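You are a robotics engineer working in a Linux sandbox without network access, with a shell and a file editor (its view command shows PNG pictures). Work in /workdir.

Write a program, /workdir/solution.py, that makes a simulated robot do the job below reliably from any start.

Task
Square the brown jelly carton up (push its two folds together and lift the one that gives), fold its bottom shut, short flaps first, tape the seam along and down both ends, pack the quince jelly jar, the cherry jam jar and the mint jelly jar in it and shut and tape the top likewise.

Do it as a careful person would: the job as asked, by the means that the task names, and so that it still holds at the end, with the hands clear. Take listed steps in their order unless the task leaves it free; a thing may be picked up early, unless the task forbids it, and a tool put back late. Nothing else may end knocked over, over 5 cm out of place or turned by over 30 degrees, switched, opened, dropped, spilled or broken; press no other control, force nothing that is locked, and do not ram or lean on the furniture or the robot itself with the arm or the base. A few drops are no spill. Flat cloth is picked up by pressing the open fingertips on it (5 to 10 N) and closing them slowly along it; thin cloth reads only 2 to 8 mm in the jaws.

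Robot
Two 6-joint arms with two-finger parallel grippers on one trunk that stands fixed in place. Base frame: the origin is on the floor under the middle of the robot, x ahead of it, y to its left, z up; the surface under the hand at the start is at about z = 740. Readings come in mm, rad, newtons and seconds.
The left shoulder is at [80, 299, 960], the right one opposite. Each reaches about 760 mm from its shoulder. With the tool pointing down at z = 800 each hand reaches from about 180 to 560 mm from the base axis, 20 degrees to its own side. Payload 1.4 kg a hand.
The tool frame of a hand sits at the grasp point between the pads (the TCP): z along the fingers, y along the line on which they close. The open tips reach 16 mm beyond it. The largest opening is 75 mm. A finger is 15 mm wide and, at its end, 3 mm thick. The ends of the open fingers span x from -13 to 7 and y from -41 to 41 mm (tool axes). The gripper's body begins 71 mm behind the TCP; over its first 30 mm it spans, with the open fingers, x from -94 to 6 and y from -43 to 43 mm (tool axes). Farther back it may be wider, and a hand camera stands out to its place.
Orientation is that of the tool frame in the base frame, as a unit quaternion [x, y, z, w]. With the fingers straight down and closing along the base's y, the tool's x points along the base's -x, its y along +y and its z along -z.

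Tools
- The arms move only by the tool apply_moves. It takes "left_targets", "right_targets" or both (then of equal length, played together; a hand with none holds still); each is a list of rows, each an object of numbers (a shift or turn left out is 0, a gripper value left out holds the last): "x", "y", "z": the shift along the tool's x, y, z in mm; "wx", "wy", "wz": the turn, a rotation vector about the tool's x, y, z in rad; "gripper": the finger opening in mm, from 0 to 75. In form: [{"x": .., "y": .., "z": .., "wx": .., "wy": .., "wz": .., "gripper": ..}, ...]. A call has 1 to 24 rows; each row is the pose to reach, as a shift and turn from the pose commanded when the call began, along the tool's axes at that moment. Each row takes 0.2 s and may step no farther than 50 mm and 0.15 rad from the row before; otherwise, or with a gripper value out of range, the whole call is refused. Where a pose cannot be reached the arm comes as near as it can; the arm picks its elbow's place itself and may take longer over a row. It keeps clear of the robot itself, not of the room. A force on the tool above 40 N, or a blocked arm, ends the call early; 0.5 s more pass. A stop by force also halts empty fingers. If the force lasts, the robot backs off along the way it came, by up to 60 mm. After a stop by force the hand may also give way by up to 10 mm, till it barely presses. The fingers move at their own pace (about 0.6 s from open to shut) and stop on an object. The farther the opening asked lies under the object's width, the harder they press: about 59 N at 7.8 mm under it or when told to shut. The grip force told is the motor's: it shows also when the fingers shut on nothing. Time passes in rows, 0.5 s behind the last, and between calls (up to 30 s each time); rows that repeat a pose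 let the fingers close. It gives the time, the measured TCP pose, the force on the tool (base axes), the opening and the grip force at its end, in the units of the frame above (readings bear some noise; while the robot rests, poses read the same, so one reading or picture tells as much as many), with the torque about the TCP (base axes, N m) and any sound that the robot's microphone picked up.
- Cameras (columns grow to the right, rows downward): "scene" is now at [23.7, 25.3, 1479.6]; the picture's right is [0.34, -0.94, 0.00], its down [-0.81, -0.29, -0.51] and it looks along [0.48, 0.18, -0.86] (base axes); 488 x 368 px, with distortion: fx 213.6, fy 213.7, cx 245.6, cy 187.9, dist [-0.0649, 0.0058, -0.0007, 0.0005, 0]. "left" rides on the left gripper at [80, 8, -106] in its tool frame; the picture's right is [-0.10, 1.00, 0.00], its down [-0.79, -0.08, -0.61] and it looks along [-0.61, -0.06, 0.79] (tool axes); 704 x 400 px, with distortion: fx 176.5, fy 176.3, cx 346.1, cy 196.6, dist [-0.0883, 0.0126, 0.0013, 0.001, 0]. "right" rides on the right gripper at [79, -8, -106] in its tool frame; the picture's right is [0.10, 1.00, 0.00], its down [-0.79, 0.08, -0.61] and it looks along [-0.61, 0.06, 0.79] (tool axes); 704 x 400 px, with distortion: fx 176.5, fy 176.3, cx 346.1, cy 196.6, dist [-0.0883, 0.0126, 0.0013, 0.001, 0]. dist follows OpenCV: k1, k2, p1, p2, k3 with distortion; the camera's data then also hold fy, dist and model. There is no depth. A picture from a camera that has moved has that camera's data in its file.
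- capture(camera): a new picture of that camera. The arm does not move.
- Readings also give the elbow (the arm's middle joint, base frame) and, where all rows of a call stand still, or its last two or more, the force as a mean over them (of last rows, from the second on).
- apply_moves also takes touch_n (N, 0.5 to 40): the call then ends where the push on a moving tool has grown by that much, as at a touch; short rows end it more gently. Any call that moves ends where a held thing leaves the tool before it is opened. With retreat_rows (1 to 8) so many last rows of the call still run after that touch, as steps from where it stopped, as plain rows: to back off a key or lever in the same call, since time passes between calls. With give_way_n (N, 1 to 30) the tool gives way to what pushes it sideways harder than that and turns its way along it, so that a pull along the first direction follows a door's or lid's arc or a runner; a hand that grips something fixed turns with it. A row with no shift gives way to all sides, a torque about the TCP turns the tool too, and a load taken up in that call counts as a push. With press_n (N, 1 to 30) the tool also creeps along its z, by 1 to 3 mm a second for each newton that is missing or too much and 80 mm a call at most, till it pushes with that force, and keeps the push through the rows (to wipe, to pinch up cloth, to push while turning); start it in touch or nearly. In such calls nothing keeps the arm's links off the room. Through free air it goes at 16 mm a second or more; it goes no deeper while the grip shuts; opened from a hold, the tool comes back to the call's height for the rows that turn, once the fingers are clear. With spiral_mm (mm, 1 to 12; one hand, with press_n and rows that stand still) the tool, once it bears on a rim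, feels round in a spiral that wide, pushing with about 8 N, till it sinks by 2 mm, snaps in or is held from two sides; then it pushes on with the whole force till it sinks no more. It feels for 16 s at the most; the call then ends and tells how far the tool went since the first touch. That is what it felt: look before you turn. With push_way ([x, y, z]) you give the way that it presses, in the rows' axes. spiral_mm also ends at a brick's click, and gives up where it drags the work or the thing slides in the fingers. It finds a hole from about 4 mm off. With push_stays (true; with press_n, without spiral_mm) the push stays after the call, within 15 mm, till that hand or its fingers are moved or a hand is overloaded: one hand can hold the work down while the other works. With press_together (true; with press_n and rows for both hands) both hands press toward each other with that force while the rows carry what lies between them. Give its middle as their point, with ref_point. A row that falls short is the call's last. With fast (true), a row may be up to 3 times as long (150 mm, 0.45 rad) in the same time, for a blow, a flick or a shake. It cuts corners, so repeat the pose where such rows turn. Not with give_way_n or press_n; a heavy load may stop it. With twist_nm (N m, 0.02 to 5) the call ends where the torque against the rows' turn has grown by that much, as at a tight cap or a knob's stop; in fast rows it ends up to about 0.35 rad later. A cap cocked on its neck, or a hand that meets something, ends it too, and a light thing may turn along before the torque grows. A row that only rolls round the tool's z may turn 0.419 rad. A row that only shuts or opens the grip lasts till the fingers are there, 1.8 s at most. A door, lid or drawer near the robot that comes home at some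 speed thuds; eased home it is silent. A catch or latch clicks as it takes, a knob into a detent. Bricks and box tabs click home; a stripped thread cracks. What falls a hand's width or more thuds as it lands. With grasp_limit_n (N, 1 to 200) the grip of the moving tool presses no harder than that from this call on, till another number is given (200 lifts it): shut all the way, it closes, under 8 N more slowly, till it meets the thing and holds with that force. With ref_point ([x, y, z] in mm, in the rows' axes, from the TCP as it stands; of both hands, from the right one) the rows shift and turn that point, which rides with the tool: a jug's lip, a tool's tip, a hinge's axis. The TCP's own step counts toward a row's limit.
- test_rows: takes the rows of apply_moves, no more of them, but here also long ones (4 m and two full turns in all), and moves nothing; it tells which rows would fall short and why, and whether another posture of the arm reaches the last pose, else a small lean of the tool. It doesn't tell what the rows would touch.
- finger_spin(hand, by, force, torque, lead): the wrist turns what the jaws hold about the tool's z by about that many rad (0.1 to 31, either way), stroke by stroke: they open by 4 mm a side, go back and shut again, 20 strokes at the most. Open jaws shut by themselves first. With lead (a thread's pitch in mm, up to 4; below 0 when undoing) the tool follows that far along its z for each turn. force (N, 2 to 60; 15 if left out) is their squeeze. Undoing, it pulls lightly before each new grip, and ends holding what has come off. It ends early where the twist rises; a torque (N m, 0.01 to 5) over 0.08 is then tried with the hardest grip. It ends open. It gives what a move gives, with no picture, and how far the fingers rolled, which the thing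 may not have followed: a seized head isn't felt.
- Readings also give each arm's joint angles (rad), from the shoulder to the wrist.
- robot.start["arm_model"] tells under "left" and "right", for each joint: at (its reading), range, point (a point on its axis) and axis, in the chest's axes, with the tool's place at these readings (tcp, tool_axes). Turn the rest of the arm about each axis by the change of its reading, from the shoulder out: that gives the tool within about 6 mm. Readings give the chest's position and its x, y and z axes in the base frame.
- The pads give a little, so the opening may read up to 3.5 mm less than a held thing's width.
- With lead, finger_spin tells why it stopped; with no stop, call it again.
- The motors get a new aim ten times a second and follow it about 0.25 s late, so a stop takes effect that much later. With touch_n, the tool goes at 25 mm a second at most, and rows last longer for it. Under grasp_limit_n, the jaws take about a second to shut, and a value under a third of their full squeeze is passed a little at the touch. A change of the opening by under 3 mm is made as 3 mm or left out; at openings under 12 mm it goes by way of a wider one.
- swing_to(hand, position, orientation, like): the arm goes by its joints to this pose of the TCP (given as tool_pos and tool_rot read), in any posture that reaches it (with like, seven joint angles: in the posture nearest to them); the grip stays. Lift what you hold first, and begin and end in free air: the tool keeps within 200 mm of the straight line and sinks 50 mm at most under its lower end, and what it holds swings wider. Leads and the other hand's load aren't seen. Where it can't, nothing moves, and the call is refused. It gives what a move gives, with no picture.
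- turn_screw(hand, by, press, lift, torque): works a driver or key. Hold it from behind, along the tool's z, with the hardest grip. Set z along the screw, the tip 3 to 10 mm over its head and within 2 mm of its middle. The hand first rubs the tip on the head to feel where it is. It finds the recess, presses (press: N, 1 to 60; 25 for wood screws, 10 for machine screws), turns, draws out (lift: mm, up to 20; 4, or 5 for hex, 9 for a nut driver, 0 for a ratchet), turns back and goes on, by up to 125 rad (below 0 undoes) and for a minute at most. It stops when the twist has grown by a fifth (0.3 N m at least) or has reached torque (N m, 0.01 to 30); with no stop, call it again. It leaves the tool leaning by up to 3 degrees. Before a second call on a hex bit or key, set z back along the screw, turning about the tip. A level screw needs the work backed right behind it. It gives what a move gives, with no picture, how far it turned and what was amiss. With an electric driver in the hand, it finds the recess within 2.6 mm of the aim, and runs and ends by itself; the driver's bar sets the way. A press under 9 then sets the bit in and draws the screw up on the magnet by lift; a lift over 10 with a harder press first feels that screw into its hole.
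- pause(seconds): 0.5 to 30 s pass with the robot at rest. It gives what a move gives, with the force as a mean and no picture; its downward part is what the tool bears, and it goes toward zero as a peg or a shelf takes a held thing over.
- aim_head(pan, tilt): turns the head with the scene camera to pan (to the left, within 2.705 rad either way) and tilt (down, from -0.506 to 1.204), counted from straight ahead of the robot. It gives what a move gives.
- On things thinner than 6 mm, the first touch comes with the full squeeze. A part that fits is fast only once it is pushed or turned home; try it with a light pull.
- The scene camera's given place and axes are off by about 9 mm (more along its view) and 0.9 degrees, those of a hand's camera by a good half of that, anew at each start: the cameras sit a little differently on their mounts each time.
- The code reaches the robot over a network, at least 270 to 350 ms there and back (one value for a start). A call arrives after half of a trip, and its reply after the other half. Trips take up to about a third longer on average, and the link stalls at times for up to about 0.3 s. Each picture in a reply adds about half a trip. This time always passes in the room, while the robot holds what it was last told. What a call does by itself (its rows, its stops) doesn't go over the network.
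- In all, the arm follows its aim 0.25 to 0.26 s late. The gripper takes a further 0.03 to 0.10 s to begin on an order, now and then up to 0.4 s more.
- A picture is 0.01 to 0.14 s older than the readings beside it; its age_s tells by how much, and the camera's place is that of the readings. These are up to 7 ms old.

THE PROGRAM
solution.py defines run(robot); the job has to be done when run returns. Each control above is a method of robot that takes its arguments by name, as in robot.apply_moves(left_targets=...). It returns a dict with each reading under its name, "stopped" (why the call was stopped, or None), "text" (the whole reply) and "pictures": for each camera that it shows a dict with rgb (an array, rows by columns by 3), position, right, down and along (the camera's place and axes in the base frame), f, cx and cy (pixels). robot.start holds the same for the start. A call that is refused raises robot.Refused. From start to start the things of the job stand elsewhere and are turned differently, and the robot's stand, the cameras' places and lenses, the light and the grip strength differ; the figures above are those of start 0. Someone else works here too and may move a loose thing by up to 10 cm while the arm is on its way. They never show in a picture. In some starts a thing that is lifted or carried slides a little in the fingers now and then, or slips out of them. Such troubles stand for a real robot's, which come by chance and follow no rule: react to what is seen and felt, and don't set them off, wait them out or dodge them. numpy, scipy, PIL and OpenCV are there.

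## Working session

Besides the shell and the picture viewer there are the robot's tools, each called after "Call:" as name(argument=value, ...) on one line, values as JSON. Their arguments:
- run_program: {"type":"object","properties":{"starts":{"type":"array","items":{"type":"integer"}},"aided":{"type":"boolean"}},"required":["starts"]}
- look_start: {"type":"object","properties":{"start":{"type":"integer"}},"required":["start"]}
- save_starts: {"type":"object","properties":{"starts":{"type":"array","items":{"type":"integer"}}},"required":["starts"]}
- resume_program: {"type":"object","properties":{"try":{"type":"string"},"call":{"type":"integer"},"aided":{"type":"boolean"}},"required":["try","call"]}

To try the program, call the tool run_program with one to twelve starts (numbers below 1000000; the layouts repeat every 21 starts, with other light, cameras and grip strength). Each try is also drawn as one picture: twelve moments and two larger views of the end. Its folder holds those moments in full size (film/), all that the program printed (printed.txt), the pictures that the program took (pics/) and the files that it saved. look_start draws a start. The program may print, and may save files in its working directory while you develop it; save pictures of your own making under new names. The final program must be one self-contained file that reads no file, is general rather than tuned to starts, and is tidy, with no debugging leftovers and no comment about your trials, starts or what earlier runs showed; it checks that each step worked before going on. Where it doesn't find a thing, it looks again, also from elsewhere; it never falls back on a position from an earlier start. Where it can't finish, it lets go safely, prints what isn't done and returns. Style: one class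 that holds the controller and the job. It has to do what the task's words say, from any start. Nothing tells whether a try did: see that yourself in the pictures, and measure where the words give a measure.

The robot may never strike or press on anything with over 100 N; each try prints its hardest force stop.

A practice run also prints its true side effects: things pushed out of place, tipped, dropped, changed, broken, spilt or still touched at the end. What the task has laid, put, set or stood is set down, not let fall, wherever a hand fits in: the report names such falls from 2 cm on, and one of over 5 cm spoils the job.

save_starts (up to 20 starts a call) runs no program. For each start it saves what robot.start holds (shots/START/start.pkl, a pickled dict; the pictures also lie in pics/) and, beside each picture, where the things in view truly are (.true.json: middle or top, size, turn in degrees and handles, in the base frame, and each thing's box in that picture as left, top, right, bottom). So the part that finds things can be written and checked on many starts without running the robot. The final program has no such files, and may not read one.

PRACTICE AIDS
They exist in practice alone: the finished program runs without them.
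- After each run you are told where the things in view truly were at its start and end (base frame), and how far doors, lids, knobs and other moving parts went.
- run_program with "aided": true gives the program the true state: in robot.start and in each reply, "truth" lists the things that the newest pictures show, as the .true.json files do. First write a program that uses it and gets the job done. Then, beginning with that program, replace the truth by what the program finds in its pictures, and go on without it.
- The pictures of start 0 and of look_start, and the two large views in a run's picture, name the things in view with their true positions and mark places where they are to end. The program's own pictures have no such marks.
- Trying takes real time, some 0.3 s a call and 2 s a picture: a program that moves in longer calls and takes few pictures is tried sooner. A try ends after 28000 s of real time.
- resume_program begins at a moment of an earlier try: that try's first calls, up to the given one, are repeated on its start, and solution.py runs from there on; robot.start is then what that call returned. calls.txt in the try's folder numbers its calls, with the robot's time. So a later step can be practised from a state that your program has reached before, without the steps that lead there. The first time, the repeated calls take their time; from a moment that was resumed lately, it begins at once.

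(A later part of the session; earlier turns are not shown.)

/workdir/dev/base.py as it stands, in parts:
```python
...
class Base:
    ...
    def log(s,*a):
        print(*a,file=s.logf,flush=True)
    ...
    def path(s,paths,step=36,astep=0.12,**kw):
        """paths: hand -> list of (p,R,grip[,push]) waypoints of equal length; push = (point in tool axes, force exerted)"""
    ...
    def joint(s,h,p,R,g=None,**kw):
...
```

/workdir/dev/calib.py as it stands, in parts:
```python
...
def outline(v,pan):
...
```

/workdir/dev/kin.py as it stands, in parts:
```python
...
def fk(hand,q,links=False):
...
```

View /workdir/tmp/m.png

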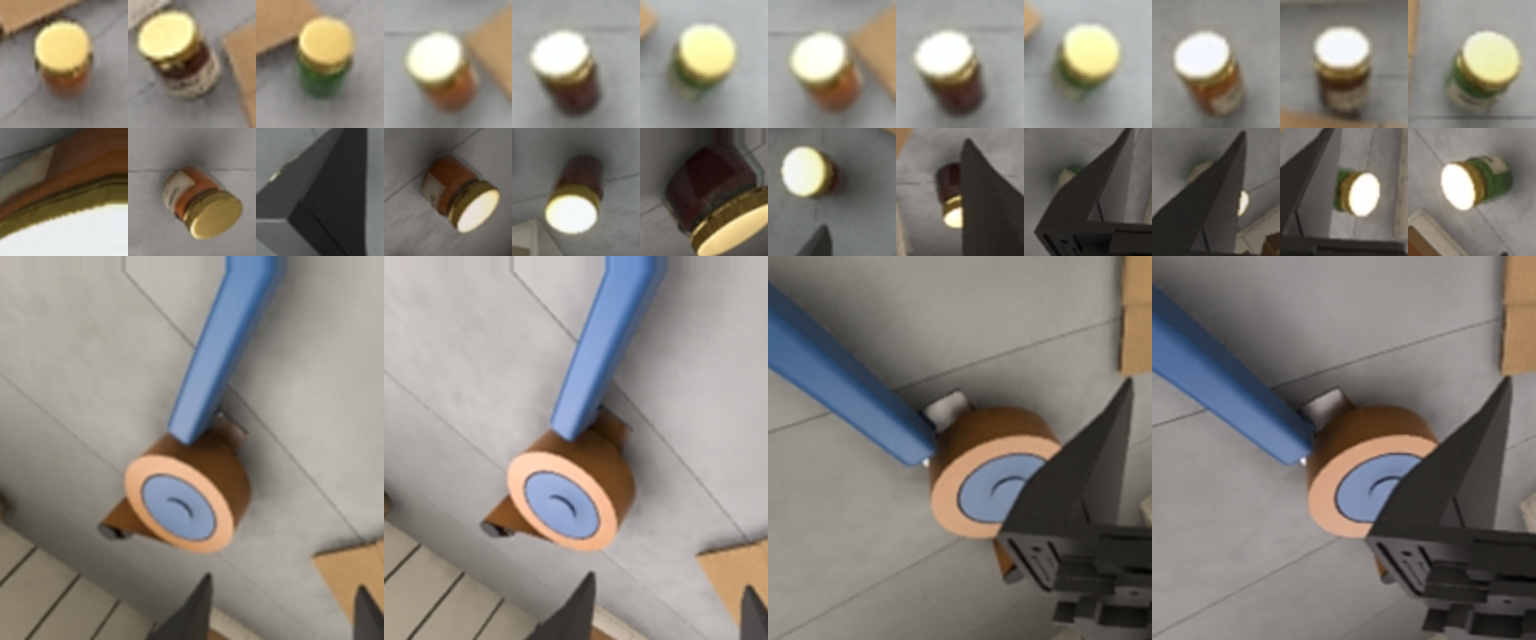

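```bash
mkdir -p /workdir/src; cd /workdir; cat > src/a_geometry.py <<'E'
"""Square up a flat carton, shut and tape its bottom, pack three jars in it, shut and tape its top.

Lengths are in mm, forces in N; joint angles are in rad and all other angles in degrees. The arms are soft, so
forces are made by commanding beyond the contact. Arms and cameras are calibrated on the carton's outline.
"""
from collections import namedtuple
from itertools import product
from types import SimpleNamespace

import cv2
import numpy as np
from scipy.spatial.transform import Rotation

EX, EY, UP = np.eye(3)
NONE = np.zeros(3)
TABLE = 740.0
HANDS = ('left', 'right')
SIDE = {'left': 1, 'right': -1}
OTHER = {'left': 'right', 'right': 'left'}


# ---------------------------------------------------------------- geometry

def vec(*parts):
    return np.array(parts, float)


def dot(a, b):
    return (a * b).sum(-1)


def norm(v):
    return np.sqrt(dot(v, v))


def unit(v):
    return v / np.maximum(norm(v), 1e-9)[..., None]


def cross(a, b):
    return a[..., [1, 2, 0]] * b[..., [2, 0, 1]] - a[..., [2, 0, 1]] * b[..., [1, 2, 0]]


def sin(deg):
    return np.sin(np.radians(deg))


def cos(deg):
    return np.cos(np.radians(deg))


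def wrap(deg, period=360):
    return (deg + period / 2) % period - period / 2


def heading(deg):
    return np.stack([cos(deg), sin(deg), 0 * deg], -1)


def bearing(v):
    return np.degrees(np.arctan2(v[..., 1], v[..., 0]))


def level(p, z):
    """The point at height z above or below p."""
    return vec(p[0], p[1], z)


def lean(toward, deg):
    """A downward direction that leans toward a level one."""
    return toward * sin(deg) - UP * cos(deg)


def rodrigues(rad):
    return Rotation.from_rotvec(rad).as_matrix()


def turn(axis, deg):
    return rodrigues(axis * np.radians(deg))


def rotvec(R):
    return Rotation.from_matrix(R).as_rotvec()


def frame(z, y):
    """Tool axes with the fingers along z, closing as nearly along y as can be."""
    y = unit(y - z * dot(y, z))
    return np.column_stack([cross(y, z), y, z])


def carried(R, local):
    return (R @ local[..., None])[..., 0]


# ---------------------------------------------------------------- arms

LOWER = vec(-2.583, -1.536, 0.035, -1.536, 0.035, -2.059)
UPPER = vec(3.019, 2.059, 3.054, 1.536, 3.107, 2.059)
UPPER_ARM, FOREARM, CRANK, WRIST = 264.0, np.hypot(245, 60), np.arctan2(60, 245), 74.0
STIFFNESS = vec(80, 80, 80, 10, 10, 10)                     # N m / rad, of the motors
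GIVE = np.radians([0.06, 0.05, 0.045, 0.2, 0.3, 0.15])      # rad / N m, unseen by the motors
PLAY = np.radians([0, 0, 0, 0.15, 0.15, 0.15])
LINK_MASS = (1.4, 1.0, 0.45, 0.4, 0.7)
FOOT = {hand: vec(60, 300 * SIDE[hand], 900) for hand in HANDS}
TIP = vec(0, 0, 15)

# A pose of the TCP, the opening, and the force that the hand is to exert at a point given in its own axes.
Way = namedtuple('Way', 'p R grip force point', defaults=(None, NONE, TIP))


def chain(hand, q):
    """TCP, tool axes, and a point on and the direction of each joint's axis."""
    s = SIDE[hand]
    out = heading(np.degrees(-s * q[..., 0]))
    across = cross(UP, out)

    def along(pitch):
        return np.sin(pitch)[..., None] * out + np.cos(pitch)[..., None] * UP

    shoulder = FOOT[hand] + 60.1 * UP + 20 * out
    elbow = shoulder + UPPER_ARM * along(q[..., 1])
    knuckle = elbow + FOREARM * along(q[..., 1] + q[..., 2] - CRANK)
    link = along(q[..., 1:4].sum(-1))
    wrist = knuckle + WRIST * link
    yaw, roll = s * (q[..., 4:5] - np.pi / 2), -s * q[..., 5:6]
    z = link * np.cos(yaw) + across * np.sin(yaw)
    x0 = cross(across, link)
    x = x0 * np.cos(roll) + cross(z, x0) * np.sin(roll)
    points = np.stack([FOOT[hand] + 0 * out, shoulder, elbow, knuckle, wrist, wrist], -2)
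    axes = np.stack([0 * out - s * UP, across, across, across, -s * x0, -s * z], -2)
    return wrist + 166.2 * z + 44.2 * x, np.stack([x, cross(z, x), z], -1), points, axes


def solve(hand, p, R):
    """Joint angles for a TCP pose, and their least margin to a limit (negative when out of reach)."""
    s, x, z = SIDE[hand], R[..., 0], R[..., 2]
    wrist = p - 166.2 * z - 44.2 * x - FOOT[hand] - 60.1 * UP
    out = heading(bearing(wrist))
    across = cross(UP, out)
    pitch = np.arctan2(dot(z, out), z[..., 2]) % (2 * np.pi)
    a, b = dot(wrist, out) - 20 - WRIST * np.sin(pitch), wrist[..., 2] - WRIST * np.cos(pitch)
    bend = np.arccos(np.clip((a * a + b * b - UPPER_ARM ** 2 - FOREARM ** 2) / (2 * UPPER_ARM * FOREARM), -1, 1))
    lift = np.arctan2(a, b) - np.arctan2(FOREARM * np.sin(bend), UPPER_ARM + FOREARM * np.cos(bend))
    x0 = np.cos(pitch)[..., None] * out - np.sin(pitch)[..., None] * UP
    q = np.stack([-s * np.radians(bearing(wrist)), lift, bend + CRANK, pitch - lift - bend - CRANK,
                  np.pi / 2 + s * np.arcsin(np.clip(dot(z, across), -1, 1)),
                  -s * np.arctan2(dot(x, cross(z, x0)), dot(x, x0))], -1)
    stretch = (UPPER_ARM + FOREARM - np.hypot(a, b)) / 100
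    return q, np.minimum(np.minimum(q - LOWER, UPPER - q).min(-1), np.where(stretch < 0, stretch, bend))


def torques(hand, q, loads, own_weight=False):
    """Joint torques of forces on the hand, given as (point in tool axes, force)."""
    p, R, points, axes = chain(hand, q)
    pulls = [(6, p + carried(R, point), force) for point, force in loads]
    if own_weight:
        middles = [(points[..., k, :] + points[..., k + 1, :]) / 2 for k in range(1, 5)]
        middles.append(points[..., 5, :] + 70 * R[..., 2])
        pulls += [(k + 2, at, -9.81 * mass * UP) for k, (at, mass) in enumerate(zip(middles, LINK_MASS))]
    return sum((np.arange(6) < n) * dot(axes, cross(at[..., None, :] - points, force[..., None, :]))
               for n, at, force in pulls) / 1000


def sag(hand, q, loads):
    torque = torques(hand, q, loads, own_weight=True)
    return GIVE * torque + PLAY * np.tanh(torque / 0.05)


def true_chain(hand, errors, q, loads=()):
    """Like chain, for the real arm: errors holds its joint offsets and its foot's shift and turn."""
    p, R, points, axes = chain(hand, q + errors[:6] + sag(hand, q, loads))
    tilt, foot = rodrigues(errors[9:12]), FOOT[hand]
    shift = foot + errors[6:9]
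    return (p - foot) @ tilt.T + shift, tilt @ R, (points - foot) @ tilt.T + shift, axes @ tilt.T


def true_solve(hand, errors, p, R, loads=()):
    """The joint readings at which the real arm has this pose, and their margin."""
    tilt, foot = rodrigues(errors[9:12]), FOOT[hand]
    q, margin = solve(hand, (p - foot - errors[6:9]) @ tilt + foot, tilt.T @ R)
    read = q - errors[:6] - sag(hand, q, loads)
    return read, np.minimum(np.minimum(read - LOWER, UPPER - read).min(-1), margin + 0.05 * (margin > 0))


def arm_balls(links, opening, held=()):
    """Centres and radii of balls that cover the hand, what it holds and the arm."""
    p, R, points, _ = links
    gap = opening / 2
    local = [(-3, s * gap, 7, 10) for s in (1, -1)] + [(-13, s * gap, -16, 20) for s in (1, -1)]
    local += [(-28, s * gap * 0.6, -44, 34) for s in (1, -1)]
    local += [(-44, 0, -88, 60), (-44, 0, -130, 45), (40, 0, -104, 16), (80, 0, -106, 24), *held]
    local = np.array(local, float)
    joints = [(4, 4, 0, 50), (3, 3, 0, 55), (2, 3, 0.66, 50), (2, 3, 0.33, 55), (2, 2, 0, 65), (1, 2, 0.66, 50),
              (1, 2, 0.33, 50), (1, 1, 0, 60)]
    limbs = np.stack([(1 - k) * points[..., a, :] + k * points[..., b, :] for a, b, k, _ in joints], -2)
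    centres = np.concatenate([p[..., None, :] + carried(R[..., None, :, :], local[:, :3]), limbs], -2)
    return centres, np.r_[local[:, 3], [joint[3] for joint in joints]]


# ---------------------------------------------------------------- the carton

HALF_LENGTH, HALF_WIDTH = 111.5, 76.5       # to the walls' middles
LONG_HINGE, SHORT_HINGE, FLAP = 50.5, 46.75, 76.0
# Its own axes (along the long walls, toward the upper flaps, across) in each stance, and its middle's height.
STANCES = {'lying': (np.eye(3), None), 'stilted': (turn(EX, 90), TABLE + 126.3),
           'upright': (turn(EX, 90), TABLE + 52.2), 'on end': (turn(EY, 90), TABLE + 113)}
# Its state: x, y, heading, angle between the walls, four lower and four upper flaps (long, short, long, short).
WALL_ANGLE, LOWER_FLAPS, UPPER_FLAPS = 3, slice(4, 8), slice(8, 12)


def carton_middle(stance, state):
    return level(state, STANCES[stance][1] or TABLE + 3 + 75 * sin(state[WALL_ANGLE]))


def carton_panels(stance, state):
    """Four walls, four lower and four upper flaps, each as a corner and two edges of its middle surface."""
    slant = vec(cos(state[WALL_ANGLE]), 0, sin(state[WALL_ANGLE]))
    edges = np.array([220 * EX, 150 * slant, -220 * EX, -150 * slant])
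    corners = np.cumsum(edges, 0) - edges - 110 * EX - 75 * slant
    run, hinge = unit(edges), np.tile([LONG_HINGE, SHORT_HINGE], 2)[:, None] * EY
    inward = cross(run, EY)
    panels = [np.stack([corners - 1.5 * inward - hinge, edges, 2 * hinge], 1)]
    for s, angle in ((-1, state[LOWER_FLAPS, None]), (1, state[UPPER_FLAPS, None])):
        way, outer = s * EY * cos(angle) + inward * sin(angle), s * EY * sin(angle) - inward * cos(angle)
        root = corners + s * hinge + 2 * run + 1.5 * (outer - s * EY * sin(angle))
        panels.append(np.stack([root, edges - 4 * run, FLAP * way], 1))
    panels = np.concatenate(panels) @ (turn(UP, state[2]) @ STANCES[stance][0]).T
    panels[:, 0] += carton_middle(stance, state)
    return panels


def panel_corners(panels):
    return panels[:, None, 0] + vec([0, 0], [1, 0], [1, 1], [0, 1]) @ panels[:, 1:]


def first_hit(panels, eye, rays):
    """How far along each ray, in its own lengths, the nearest panel lies."""
    corner, a, b = panels.transpose(1, 0, 2)
    normal = cross(a, b)
    with np.errstate(all='ignore'):
        t = dot(corner - eye, normal) / (rays @ normal.T)
        u, v = ((dot(eye - corner, e) + t * (rays @ e.T)) / dot(e, e) for e in (a, b))
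    return np.where((t > 0) & (u >= 0) & (u <= 1) & (v >= 0) & (v <= 1), t, np.inf).min(1)


def panel_distance(panels, points):
    offset = points[..., None, :] - panels[:, 0]
    for edge in (panels[:, 1], panels[:, 2]):
        offset = offset - np.clip(dot(offset, edge) / dot(edge, edge), 0, 1)[..., None] * edge
    return norm(offset).min(-1)


# Points round every panel: its number, the place on it, and the outward direction, both in its two edges.
RIM = np.array([(k, *place, *outward) for k in range(12) for side in (0, 1)
                for count, flip in ((15 if k % 2 else 22, 1), (9, -1)) for t in (np.arange(count) + 0.5) / count
                for place, outward in [((t, side)[::flip], (0, 2 * side - 1)[::flip])]])
E
cat > src/b_vision.py <<'E'


# ---------------------------------------------------------------- pictures

def make_view(picture):
    """A picture's camera, and its colours as log ratios that are zero on the grey table."""
    rgb = cv2.GaussianBlur(picture['rgb'].astype(np.float32), (0, 0), 0.6) + 2
    red, green, blue = np.log(rgb).transpose(2, 0, 1)
    warm, lime, light = red - blue, green - (red + blue) / 2, rgb.mean(2)
    grey = (light > 60) & (rgb.max(2) < 245) & (np.abs(warm) < 0.4)
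    cast = np.percentile(warm[grey], 25) if grey.any() else 0
    tint = np.median(lime[grey & (warm <= cast + 0.05)]) if grey.any() else 0
    axes = np.column_stack([picture['right'], picture['down'], picture['along']])
    return SimpleNamespace(
        eye=np.array(picture['position'], float), axes=Rotation.from_matrix(axes).as_matrix(),
        focal=vec(picture['f'], picture.get('fy', picture['f'])), centre=vec(picture['cx'], picture['cy']),
        dist=np.array(picture['dist'], float), light=np.log(light), green=green,
        warm=(warm - cast).astype(np.float32), lime=(lime - tint).astype(np.float32),
        brown=(rgb[..., 0] * np.exp(-cast) - rgb[..., 2]).astype(np.float32))


def distort(view, x):
    k1, k2, p1, p2, k3 = view.dist
    r2, a, b = dot(x, x)[..., None], x[..., :1], x[..., 1:]
    skew = np.concatenate([2 * p1 * a * b + p2 * (r2 + 2 * a * a), p1 * (r2 + 2 * b * b) + 2 * p2 * a * b], -1)
    return x * (1 + r2 * (k1 + r2 * (k2 + r2 * k3))) + skew


def project(view, points):
    local = (points - view.eye) @ view.axes
    depth = np.maximum(local[..., 2], 1e-3 + norm(local[..., :2]) / 3.5)
    return distort(view, local[..., :2] / depth[..., None]) * view.focal + view.centre


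def in_picture(view, pixels, border=3):
    return ((pixels > border) & (pixels < np.array(view.light.shape[::-1]) - 1 - border)).all(-1)


def sample(image, pixels):
    grid = np.asarray(pixels, np.float32).reshape(-1, pixels.shape[-2], 2)
    return cv2.remap(image, grid, None, cv2.INTER_LINEAR, borderMode=cv2.BORDER_REPLICATE).reshape(pixels.shape[:-1])


def in_sight(view, points, border=3):
    """Whether the points are in the picture and not behind the robot."""
    centres, radii = view.balls
    rays, offsets = unit(points - view.eye), centres - view.eye
    depth = rays @ offsets.T
    hidden = (dot(offsets, offsets) - depth ** 2 < radii ** 2) & (depth > 0)
    hidden &= depth - radii < norm(points - view.eye)[..., None]
    return in_picture(view, project(view, points), border) & ~hidden.any(-1)


def plan_view(middle, half, cell, z):
    """A square grid of points at height z."""
    steps = np.arange(-half, half + cell / 2, cell)
    return level(middle, z) + steps[:, None, None] * EX + steps[None, :, None] * EY


def peak(profiles):
    """The place of each row's maximum, between its samples, and its height."""
    rows, k = np.arange(len(profiles)), np.clip(profiles.argmax(1), 1, profiles.shape[1] - 2)
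    before, at, after = (profiles[rows, k + d] for d in (-1, 0, 1))
    return k + np.clip((before - after) / np.minimum(2 * (before - 2 * at + after), -1e-6), -1, 1), profiles.max(1)


def rim_points(panels, rim, lift):
    chosen = panels[rim[:, 0].astype(int)]
    normal = unit(cross(chosen[:, 1], chosen[:, 2]))
    return chosen[:, 0] + (rim[:, None, 1:3] @ chosen[:, 1:])[:, 0] + lift[:, None] * normal


def rim_edges(view, panels, rim):
    """Where rim points appear: lift to the face that shows, point, outward direction in space and in the picture."""
    chosen = panels[rim[:, 0].astype(int)]
    normal = unit(cross(chosen[:, 1], chosen[:, 2]))
    outward = unit((rim[:, None, 3:5] @ chosen[:, 1:])[:, 0])
    tangent = cross(normal, outward)
    beside = unit(cross(rim_points(panels, rim, np.zeros(len(rim))) - view.eye, tangent))
    beside *= np.sign(dot(beside, outward))[:, None]
    lift = 1.5 * np.sign(dot(beside, normal))
    points = rim_points(panels, rim, lift)
    pixels = project(view, points)
    across = unit(project(view, points + tangent) - pixels)[:, ::-1] * [1, -1]
    return lift, points, beside, across * np.sign(dot(project(view, points + beside) - pixels, across))[:, None]


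def match_outline(view, panels, reach):
    """The carton's outline points, and how many pixels farther out its brown ends near each (nan: nowhere)."""
    lift, points, beside, across = rim_edges(view, panels, RIM)
    keep = in_sight(view, points, 6)
    for gap in (1.2, 9):
        keep &= np.isinf(first_hit(panels, view.eye, points + gap * beside - view.eye))
    rim, lift, points, across = RIM[keep], lift[keep], points[keep], across[keep]
    if not len(rim):
        return rim, lift, points, across, np.zeros(0)
    steps = np.arange(-reach - 3, reach + 3.1, 0.5)
    line = project(view, points)[:, None] + steps[:, None] * across[:, None]
    warm, light, brown = (sample(image, line) for image in (view.warm, view.light, view.brown))
    ends = (warm[:, :-12] > 0.42) & (warm[:, 12:] < 0.28) & (light[:, 12:] > np.log(45))
    place, height = peak(np.where(ends, brown[:, 4:-8] - brown[:, 8:-4], 0))
    return rim, lift, points, across, np.where(height > 6, steps[6] + place / 2, np.nan)


def brown_mask(view):
    return (view.warm > 0.42) & (view.lime < 0.17) & (view.lime > -0.12) & (view.light > np.log(25))


def silhouette(view, panels):
    mask = np.zeros(view.light.shape, np.uint8)
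    for quad in np.round(project(view, panel_corners(panels)) * 8).astype(np.int32):
        cv2.fillConvexPoly(mask, quad, 1, shift=3)
    return mask


def centroid(mask):
    moments = cv2.moments(mask, True)
    return vec(moments['m10'], moments['m01']) / max(moments['m00'], 1)


def carton_blob(view):
    """The largest brown patch over the working area."""
    mask = cv2.morphologyEx(brown_mask(view).astype(np.uint8), cv2.MORPH_CLOSE, np.ones((3, 3), np.uint8))
    count, labels = cv2.connectedComponents(cv2.morphologyEx(mask, cv2.MORPH_OPEN, np.ones((5, 5), np.uint8)))
    area = plan_view(vec(450, 0), 600, 10, TABLE + 30)[35:86]
    votes = np.bincount(np.round(sample(labels.astype(np.float32), project(view, area))).astype(int).ravel(),
                        minlength=count + 1)
    blob = (labels == 1 + votes[1:].argmax()).astype(np.uint8)
    outlines = cv2.findContours(blob, cv2.RETR_EXTERNAL, cv2.CHAIN_APPROX_SIMPLE)[0]
    return cv2.drawContours(blob, outlines, -1, 1, -1)


def overlay(view, blob, stance, state):
    """The state shifted so that its silhouette is centred on the blob, and how well the two then overlap."""
    state, target = state.copy(), centroid(blob)
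    for _ in range(3):
        mask = silhouette(view, carton_panels(stance, state))
        middle = carton_middle(stance, state)
        slope = (project(view, middle + np.eye(3)[:2]) - project(view, middle)).T
        shift = np.linalg.solve(slope, target - centroid(mask))
        if norm(shift) < 3:
            break
        state[:2] += np.clip(shift, -250, 250)
    return np.count_nonzero(mask & blob) / max(np.count_nonzero(mask | blob), 1), state


def slot_depth(view, state):
    """How dark the slots between the flaps are where a flat carton in this state has them on top."""
    along, across = heading(state[2]), heading(state[2] + 90)
    slots = level(state, TABLE + 11) - 35 * along + np.r_[-118:-58:5, 63:123:5][:, None, None] * across
    light = sample(view.light, project(view, slots + np.arange(-15, 16, 1.5)[:, None] * along))
    return np.median(np.median(light, 1) - light[:, 6:-6].min(1))
E
cat > /tmp/t.py <<'E'
import sys,time; sys.path.insert(0,'/workdir/dev')
import kin
exec(open('/workdir/src/a_geometry.py').read()); exec(open('/workdir/src/b_vision.py').read())
rng=np.random.default_rng(0)
for h in HANDS:
    q=rng.uniform([-.5,0,1,-1,.3,-2],[1,1,2,1,2.8,2],(5,6)); p,R,P,A=chain(h,q)
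    print(np.abs(kin.fk(h,q[2])[0]-p[2]).max(),np.abs(solve(h,p,R)[0]-q).max(),np.abs(solve(h,p[0],R[0])[0]-q[0]).max())
    for j in range(6):
        d=q[0].copy(); d[j]+=1e-6; assert np.allclose((chain(h,d)[0]-p[0])/1e-6,cross(A[0,j],p[0]-P[0,j]),atol=1e-2),j
    e=rng.normal(size=18)*.01; L=[(TIP,vec(1,2,3))]; pp,RR=true_chain(h,e,q,L)[:2]; print(np.abs(true_solve(h,e,pp,RR,L)[0]-q).max(),arm_balls(true_chain(h,e,q),40)[0].shape)
t=time.time()
for k in range(100): true_solve(h,e,pp[0],RR[0],L)
print((time.time()-t)*10,'ms',RIM.shape)
print(carton_panels('upright',vec(0,0,0,90,90,90,90,90,0,0,90,90)).round(1)[[0,1,4,5,8,9,10,11]].reshape(8,9))
E
python3 /tmp/t.py
```

```text
7.105427357601002e-14 8.881784197001252e-16 8.881784197001252e-16
0.0002800308366136539 (5, 18, 3)
0.0 8.881784197001252e-16 8.881784197001252e-16
0.00012012941701328161 (5, 18, 3)
0.343325138092041 ms (660, 5)
[[-110.    76.5  741.7  220.     0.     0.     0.     0.   101. ]
 [ 111.5   75.   745.4    0.  -150.     0.     0.     0.    93.5]
 [-108.    75.   741.7  216.     0.     0.     0.   -76.     0. ]
 [ 110.    73.   745.4    0.  -146.     0.   -76.    -0.    -0. ]
 [-108.    76.5  842.7  216.     0.     0.     0.     0.    76. ]
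 [ 111.5   73.   839.     0.  -146.     0.     0.     0.    76. ]
 [ 108.   -75.   842.7 -216.     0.     0.     0.    76.    -0. ]
 [-110.   -73.   839.    -0.   146.    -0.    76.     0.     0. ]]
```

```bash
cd /workdir; ls; ls src dev; wc -l src/* dev/*.py; cat src/a_geometry.py
```

```text
__pycache__
dev
lg.sh
mk.sh
pics
runs
shots
solution.py
src
start0
tmp
tools_mont.py
v.py
dev:
an.py
arm.py
base.py
blk.py
cal.json
calib.py
calib2.py
calib3.py
calib4.py
e1.py
e10.py
e11.py
e12.py
e13.py
e14.py
e15.py
e16.py
e17.py
e18.py
e19.py
e2.py
e20.py
e21.py
e22.py
e23.py
e24.py
e25.py
e26.py
e27.py
e28.py
e29.py
e3.py
e30.py
e31.py
e32.py
e33.py
e34.py
e4.py
e5.py
e6.py
e7.py
e8.py
e9.py
fric.py
give.py
gunw.py
kin.py
kp.py
lag.py
rep.py
s1.py
s2.py
s3.py
s4.py
s5.py
s6.py
t2.py
top.py
tr.py
vis.py
vw.py

src:
a_geometry.py
b_vision.py
   257 src/a_geometry.py
   152 src/b_vision.py
    18 dev/an.py
    26 dev/arm.py
   118 dev/base.py
    12 dev/blk.py
    61 dev/calib.py
    33 dev/calib2.py
    24 dev/calib3.py
    26 dev/calib4.py
    16 dev/e1.py
    10 dev/e10.py
    38 dev/e11.py
    18 dev/e12.py
    27 dev/e13.py
    22 dev/e14.py
    19 dev/e15.py
    12 dev/e16.py
    18 dev/e17.py
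    10 dev/e18.py
    22 dev/e19.py
    24 dev/e2.py
    33 dev/e20.py
    26 dev/e21.py
    14 dev/e22.py
    13 dev/e23.py
    14 dev/e24.py
    14 dev/e25.py
    15 dev/e26.py
    15 dev/e27.py
     7 dev/e28.py
    19 dev/e29.py
    24 dev/e3.py
    11 dev/e30.py
    12 dev/e31.py
    16 dev/e32.py
    14 dev/e33.py
     5 dev/e34.py
    26 dev/e4.py
    20 dev/e5.py
    25 dev/e6.py
    30 dev/e7.py
    22 dev/e8.py
    20 dev/e9.py
    21 dev/fric.py
    45 dev/give.py
    15 dev/gunw.py
    65 dev/kin.py
    15 dev/kp.py
     8 dev/lag.py
    10 dev/rep.py
    25 dev/s1.py
    22 dev/s2.py
    14 dev/s3.py
     8 dev/s4.py
    32 dev/s5.py
     8 dev/s6.py
    69 dev/t2.py
     7 dev/top.py
   199 dev/tr.py
    55 dev/vis.py
    24 dev/vw.py
  2000 total
"""Square up a flat carton, shut and tape its bottom, pack three jars in it, shut and tape its top.

Lengths are in mm, forces in N; joint angles are in rad and all other angles in degrees. The arms are soft, so
forces are made by commanding beyond the contact. Arms and cameras are calibrated on the carton's outline.
"""
from collections import namedtuple
from itertools import product
from types import SimpleNamespace

import cv2
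import numpy as np
from scipy.spatial.transform import Rotation

EX, EY, UP = np.eye(3)
NONE = np.zeros(3)
TABLE = 740.0
HANDS = ('left', 'right')
SIDE = {'left': 1, 'right': -1}
OTHER = {'left': 'right', 'right': 'left'}


# ---------------------------------------------------------------- geometry

def vec(*parts):
    return np.array(parts, float)


def dot(a, b):
    return (a * b).sum(-1)


def norm(v):
    return np.sqrt(dot(v, v))


def unit(v):
    return v / np.maximum(norm(v), 1e-9)[..., None]


def cross(a, b):
    return a[..., [1, 2, 0]] * b[..., [2, 0, 1]] - a[..., [2, 0, 1]] * b[..., [1, 2, 0]]


def sin(deg):
    return np.sin(np.radians(deg))


def cos(deg):
    return np.cos(np.radians(deg))


def wrap(deg, period=360):
    return (deg + period / 2) % period - period / 2


def heading(deg):
    return np.stack([cos(deg), sin(deg), 0 * deg], -1)


def bearing(v):
    return np.degrees(np.arctan2(v[..., 1], v[..., 0]))


def level(p, z):
    """The point at height z above or below p."""
    return vec(p[0], p[1], z)


def lean(toward, deg):
    """A downward direction that leans toward a level one."""
    return toward * sin(deg) - UP * cos(deg)


def rodrigues(rad):
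    return Rotation.from_rotvec(rad).as_matrix()


def turn(axis, deg):
    return rodrigues(axis * np.radians(deg))


def rotvec(R):
    return Rotation.from_matrix(R).as_rotvec()


def frame(z, y):
    """Tool axes with the fingers along z, closing as nearly along y as can be."""
    y = unit(y - z * dot(y, z))
    return np.column_stack([cross(y, z), y, z])


def carried(R, local):
    return (R @ local[..., None])[..., 0]


# ---------------------------------------------------------------- arms

LOWER = vec(-2.583, -1.536, 0.035, -1.536, 0.035, -2.059)
UPPER = vec(3.019, 2.059, 3.054, 1.536, 3.107, 2.059)
UPPER_ARM, FOREARM, CRANK, WRIST = 264.0, np.hypot(245, 60), np.arctan2(60, 245), 74.0
STIFFNESS = vec(80, 80, 80, 10, 10, 10)                     # N m / rad, of the motors
GIVE = np.radians([0.06, 0.05, 0.045, 0.2, 0.3, 0.15])      # rad / N m, unseen by the motors
PLAY = np.radians([0, 0, 0, 0.15, 0.15, 0.15])
LINK_MASS = (1.4, 1.0, 0.45, 0.4, 0.7)
FOOT = {hand: vec(60, 300 * SIDE[hand], 900) for hand in HANDS}
TIP = vec(0, 0, 15)

# A pose of the TCP, the opening, and the force that the hand is to exert at a point given in its own axes.
Way = namedtuple('Way', 'p R grip force point', defaults=(None, NONE, TIP))


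def chain(hand, q):
    """TCP, tool axes, and a point on and the direction of each joint's axis."""
    s = SIDE[hand]
    out = heading(np.degrees(-s * q[..., 0]))
    across = cross(UP, out)

    def along(pitch):
        return np.sin(pitch)[..., None] * out + np.cos(pitch)[..., None] * UP

    shoulder = FOOT[hand] + 60.1 * UP + 20 * out
    elbow = shoulder + UPPER_ARM * along(q[..., 1])
    knuckle = elbow + FOREARM * along(q[..., 1] + q[..., 2] - CRANK)
    link = along(q[..., 1:4].sum(-1))
    wrist = knuckle + WRIST * link
    yaw, roll = s * (q[..., 4:5] - np.pi / 2), -s * q[..., 5:6]
    z = link * np.cos(yaw) + across * np.sin(yaw)
    x0 = cross(across, link)
    x = x0 * np.cos(roll) + cross(z, x0) * np.sin(roll)
    points = np.stack([FOOT[hand] + 0 * out, shoulder, elbow, knuckle, wrist, wrist], -2)
    axes = np.stack([0 * out - s * UP, across, across, across, -s * x0, -s * z], -2)
    return wrist + 166.2 * z + 44.2 * x, np.stack([x, cross(z, x), z], -1), points, axes


def solve(hand, p, R):
    """Joint angles for a TCP pose, and their least margin to a limit (negative when out of reach)."""
    s, x, z = SIDE[hand], R[..., 0], R[..., 2]
    wrist = p - 166.2 * z - 44.2 * x - FOOT[hand] - 60.1 * UP
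    out = heading(bearing(wrist))
    across = cross(UP, out)
    pitch = np.arctan2(dot(z, out), z[..., 2]) % (2 * np.pi)
    a, b = dot(wrist, out) - 20 - WRIST * np.sin(pitch), wrist[..., 2] - WRIST * np.cos(pitch)
    bend = np.arccos(np.clip((a * a + b * b - UPPER_ARM ** 2 - FOREARM ** 2) / (2 * UPPER_ARM * FOREARM), -1, 1))
    lift = np.arctan2(a, b) - np.arctan2(FOREARM * np.sin(bend), UPPER_ARM + FOREARM * np.cos(bend))
    x0 = np.cos(pitch)[..., None] * out - np.sin(pitch)[..., None] * UP
    q = np.stack([-s * np.radians(bearing(wrist)), lift, bend + CRANK, pitch - lift - bend - CRANK,
                  np.pi / 2 + s * np.arcsin(np.clip(dot(z, across), -1, 1)),
                  -s * np.arctan2(dot(x, cross(z, x0)), dot(x, x0))], -1)
    stretch = (UPPER_ARM + FOREARM - np.hypot(a, b)) / 100
    return q, np.minimum(np.minimum(q - LOWER, UPPER - q).min(-1), np.where(stretch < 0, stretch, bend))


def torques(hand, q, loads, own_weight=False):
    """Joint torques of forces on the hand, given as (point in tool axes, force)."""
    p, R, points, axes = chain(hand, q)
    pulls = [(6, p + carried(R, point), force) for point, force in loads]
    if own_weight:
        middles = [(points[..., k, :] + points[..., k + 1, :]) / 2 for k in range(1, 5)]
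        middles.append(points[..., 5, :] + 70 * R[..., 2])
        pulls += [(k + 2, at, -9.81 * mass * UP) for k, (at, mass) in enumerate(zip(middles, LINK_MASS))]
    return sum((np.arange(6) < n) * dot(axes, cross(at[..., None, :] - points, force[..., None, :]))
               for n, at, force in pulls) / 1000


def sag(hand, q, loads):
    torque = torques(hand, q, loads, own_weight=True)
    return GIVE * torque + PLAY * np.tanh(torque / 0.05)


def true_chain(hand, errors, q, loads=()):
    """Like chain, for the real arm: errors holds its joint offsets and its foot's shift and turn."""
    p, R, points, axes = chain(hand, q + errors[:6] + sag(hand, q, loads))
    tilt, foot = rodrigues(errors[9:12]), FOOT[hand]
    shift = foot + errors[6:9]
    return (p - foot) @ tilt.T + shift, tilt @ R, (points - foot) @ tilt.T + shift, axes @ tilt.T


def true_solve(hand, errors, p, R, loads=()):
    """The joint readings at which the real arm has this pose, and their margin."""
    tilt, foot = rodrigues(errors[9:12]), FOOT[hand]
    q, margin = solve(hand, (p - foot - errors[6:9]) @ tilt + foot, tilt.T @ R)
    read = q - errors[:6] - sag(hand, q, loads)
    return read, np.minimum(np.minimum(read - LOWER, UPPER - read).min(-1), margin + 0.05 * (margin > 0))


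def arm_balls(links, opening, held=()):
    """Centres and radii of balls that cover the hand, what it holds and the arm."""
    p, R, points, _ = links
    gap = opening / 2
    local = [(-3, s * gap, 7, 10) for s in (1, -1)] + [(-13, s * gap, -16, 20) for s in (1, -1)]
    local += [(-28, s * gap * 0.6, -44, 34) for s in (1, -1)]
    local += [(-44, 0, -88, 60), (-44, 0, -130, 45), (40, 0, -104, 16), (80, 0, -106, 24), *held]
    local = np.array(local, float)
    joints = [(4, 4, 0, 50), (3, 3, 0, 55), (2, 3, 0.66, 50), (2, 3, 0.33, 55), (2, 2, 0, 65), (1, 2, 0.66, 50),
              (1, 2, 0.33, 50), (1, 1, 0, 60)]
    limbs = np.stack([(1 - k) * points[..., a, :] + k * points[..., b, :] for a, b, k, _ in joints], -2)
    centres = np.concatenate([p[..., None, :] + carried(R[..., None, :, :], local[:, :3]), limbs], -2)
    return centres, np.r_[local[:, 3], [joint[3] for joint in joints]]


# ---------------------------------------------------------------- the carton

HALF_LENGTH, HALF_WIDTH = 111.5, 76.5       # to the walls' middles
LONG_HINGE, SHORT_HINGE, FLAP = 50.5, 46.75, 76.0
# Its own axes (along the long walls, toward the upper flaps, across) in each stance, and its middle's height.
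STANCES = {'lying': (np.eye(3), None), 'stilted': (turn(EX, 90), TABLE + 126.3),
           'upright': (turn(EX, 90), TABLE + 52.2), 'on end': (turn(EY, 90), TABLE + 113)}
# Its state: x, y, heading, angle between the walls, four lower and four upper flaps (long, short, long, short).
WALL_ANGLE, LOWER_FLAPS, UPPER_FLAPS = 3, slice(4, 8), slice(8, 12)


def carton_middle(stance, state):
    return level(state, STANCES[stance][1] or TABLE + 3 + 75 * sin(state[WALL_ANGLE]))


def carton_panels(stance, state):
    """Four walls, four lower and four upper flaps, each as a corner and two edges of its middle surface."""
    slant = vec(cos(state[WALL_ANGLE]), 0, sin(state[WALL_ANGLE]))
    edges = np.array([220 * EX, 150 * slant, -220 * EX, -150 * slant])
    corners = np.cumsum(edges, 0) - edges - 110 * EX - 75 * slant
    run, hinge = unit(edges), np.tile([LONG_HINGE, SHORT_HINGE], 2)[:, None] * EY
    inward = cross(run, EY)
    panels = [np.stack([corners - 1.5 * inward - hinge, edges, 2 * hinge], 1)]
    for s, angle in ((-1, state[LOWER_FLAPS, None]), (1, state[UPPER_FLAPS, None])):
        way, outer = s * EY * cos(angle) + inward * sin(angle), s * EY * sin(angle) - inward * cos(angle)
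        root = corners + s * hinge + 2 * run + 1.5 * (outer - s * EY * sin(angle))
        panels.append(np.stack([root, edges - 4 * run, FLAP * way], 1))
    panels = np.concatenate(panels) @ (turn(UP, state[2]) @ STANCES[stance][0]).T
    panels[:, 0] += carton_middle(stance, state)
    return panels


def panel_corners(panels):
    return panels[:, None, 0] + vec([0, 0], [1, 0], [1, 1], [0, 1]) @ panels[:, 1:]


def first_hit(panels, eye, rays):
    """How far along each ray, in its own lengths, the nearest panel lies."""
    corner, a, b = panels.transpose(1, 0, 2)
    normal = cross(a, b)
    with np.errstate(all='ignore'):
        t = dot(corner - eye, normal) / (rays @ normal.T)
        u, v = ((dot(eye - corner, e) + t * (rays @ e.T)) / dot(e, e) for e in (a, b))
    return np.where((t > 0) & (u >= 0) & (u <= 1) & (v >= 0) & (v <= 1), t, np.inf).min(1)


def panel_distance(panels, points):
    offset = points[..., None, :] - panels[:, 0]
    for edge in (panels[:, 1], panels[:, 2]):
        offset = offset - np.clip(dot(offset, edge) / dot(edge, edge), 0, 1)[..., None] * edge
    return norm(offset).min(-1)


# Points round every panel: its number, the place on it, and the outward direction, both in its two edges.
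RIM = np.array([(k, *place, *outward) for k in range(12) for side in (0, 1)
                for count, flip in ((15 if k % 2 else 22, 1), (9, -1)) for t in (np.arange(count) + 0.5) / count
                for place, outward in [((t, side)[::flip], (0, 2 * side - 1)[::flip])]])
```

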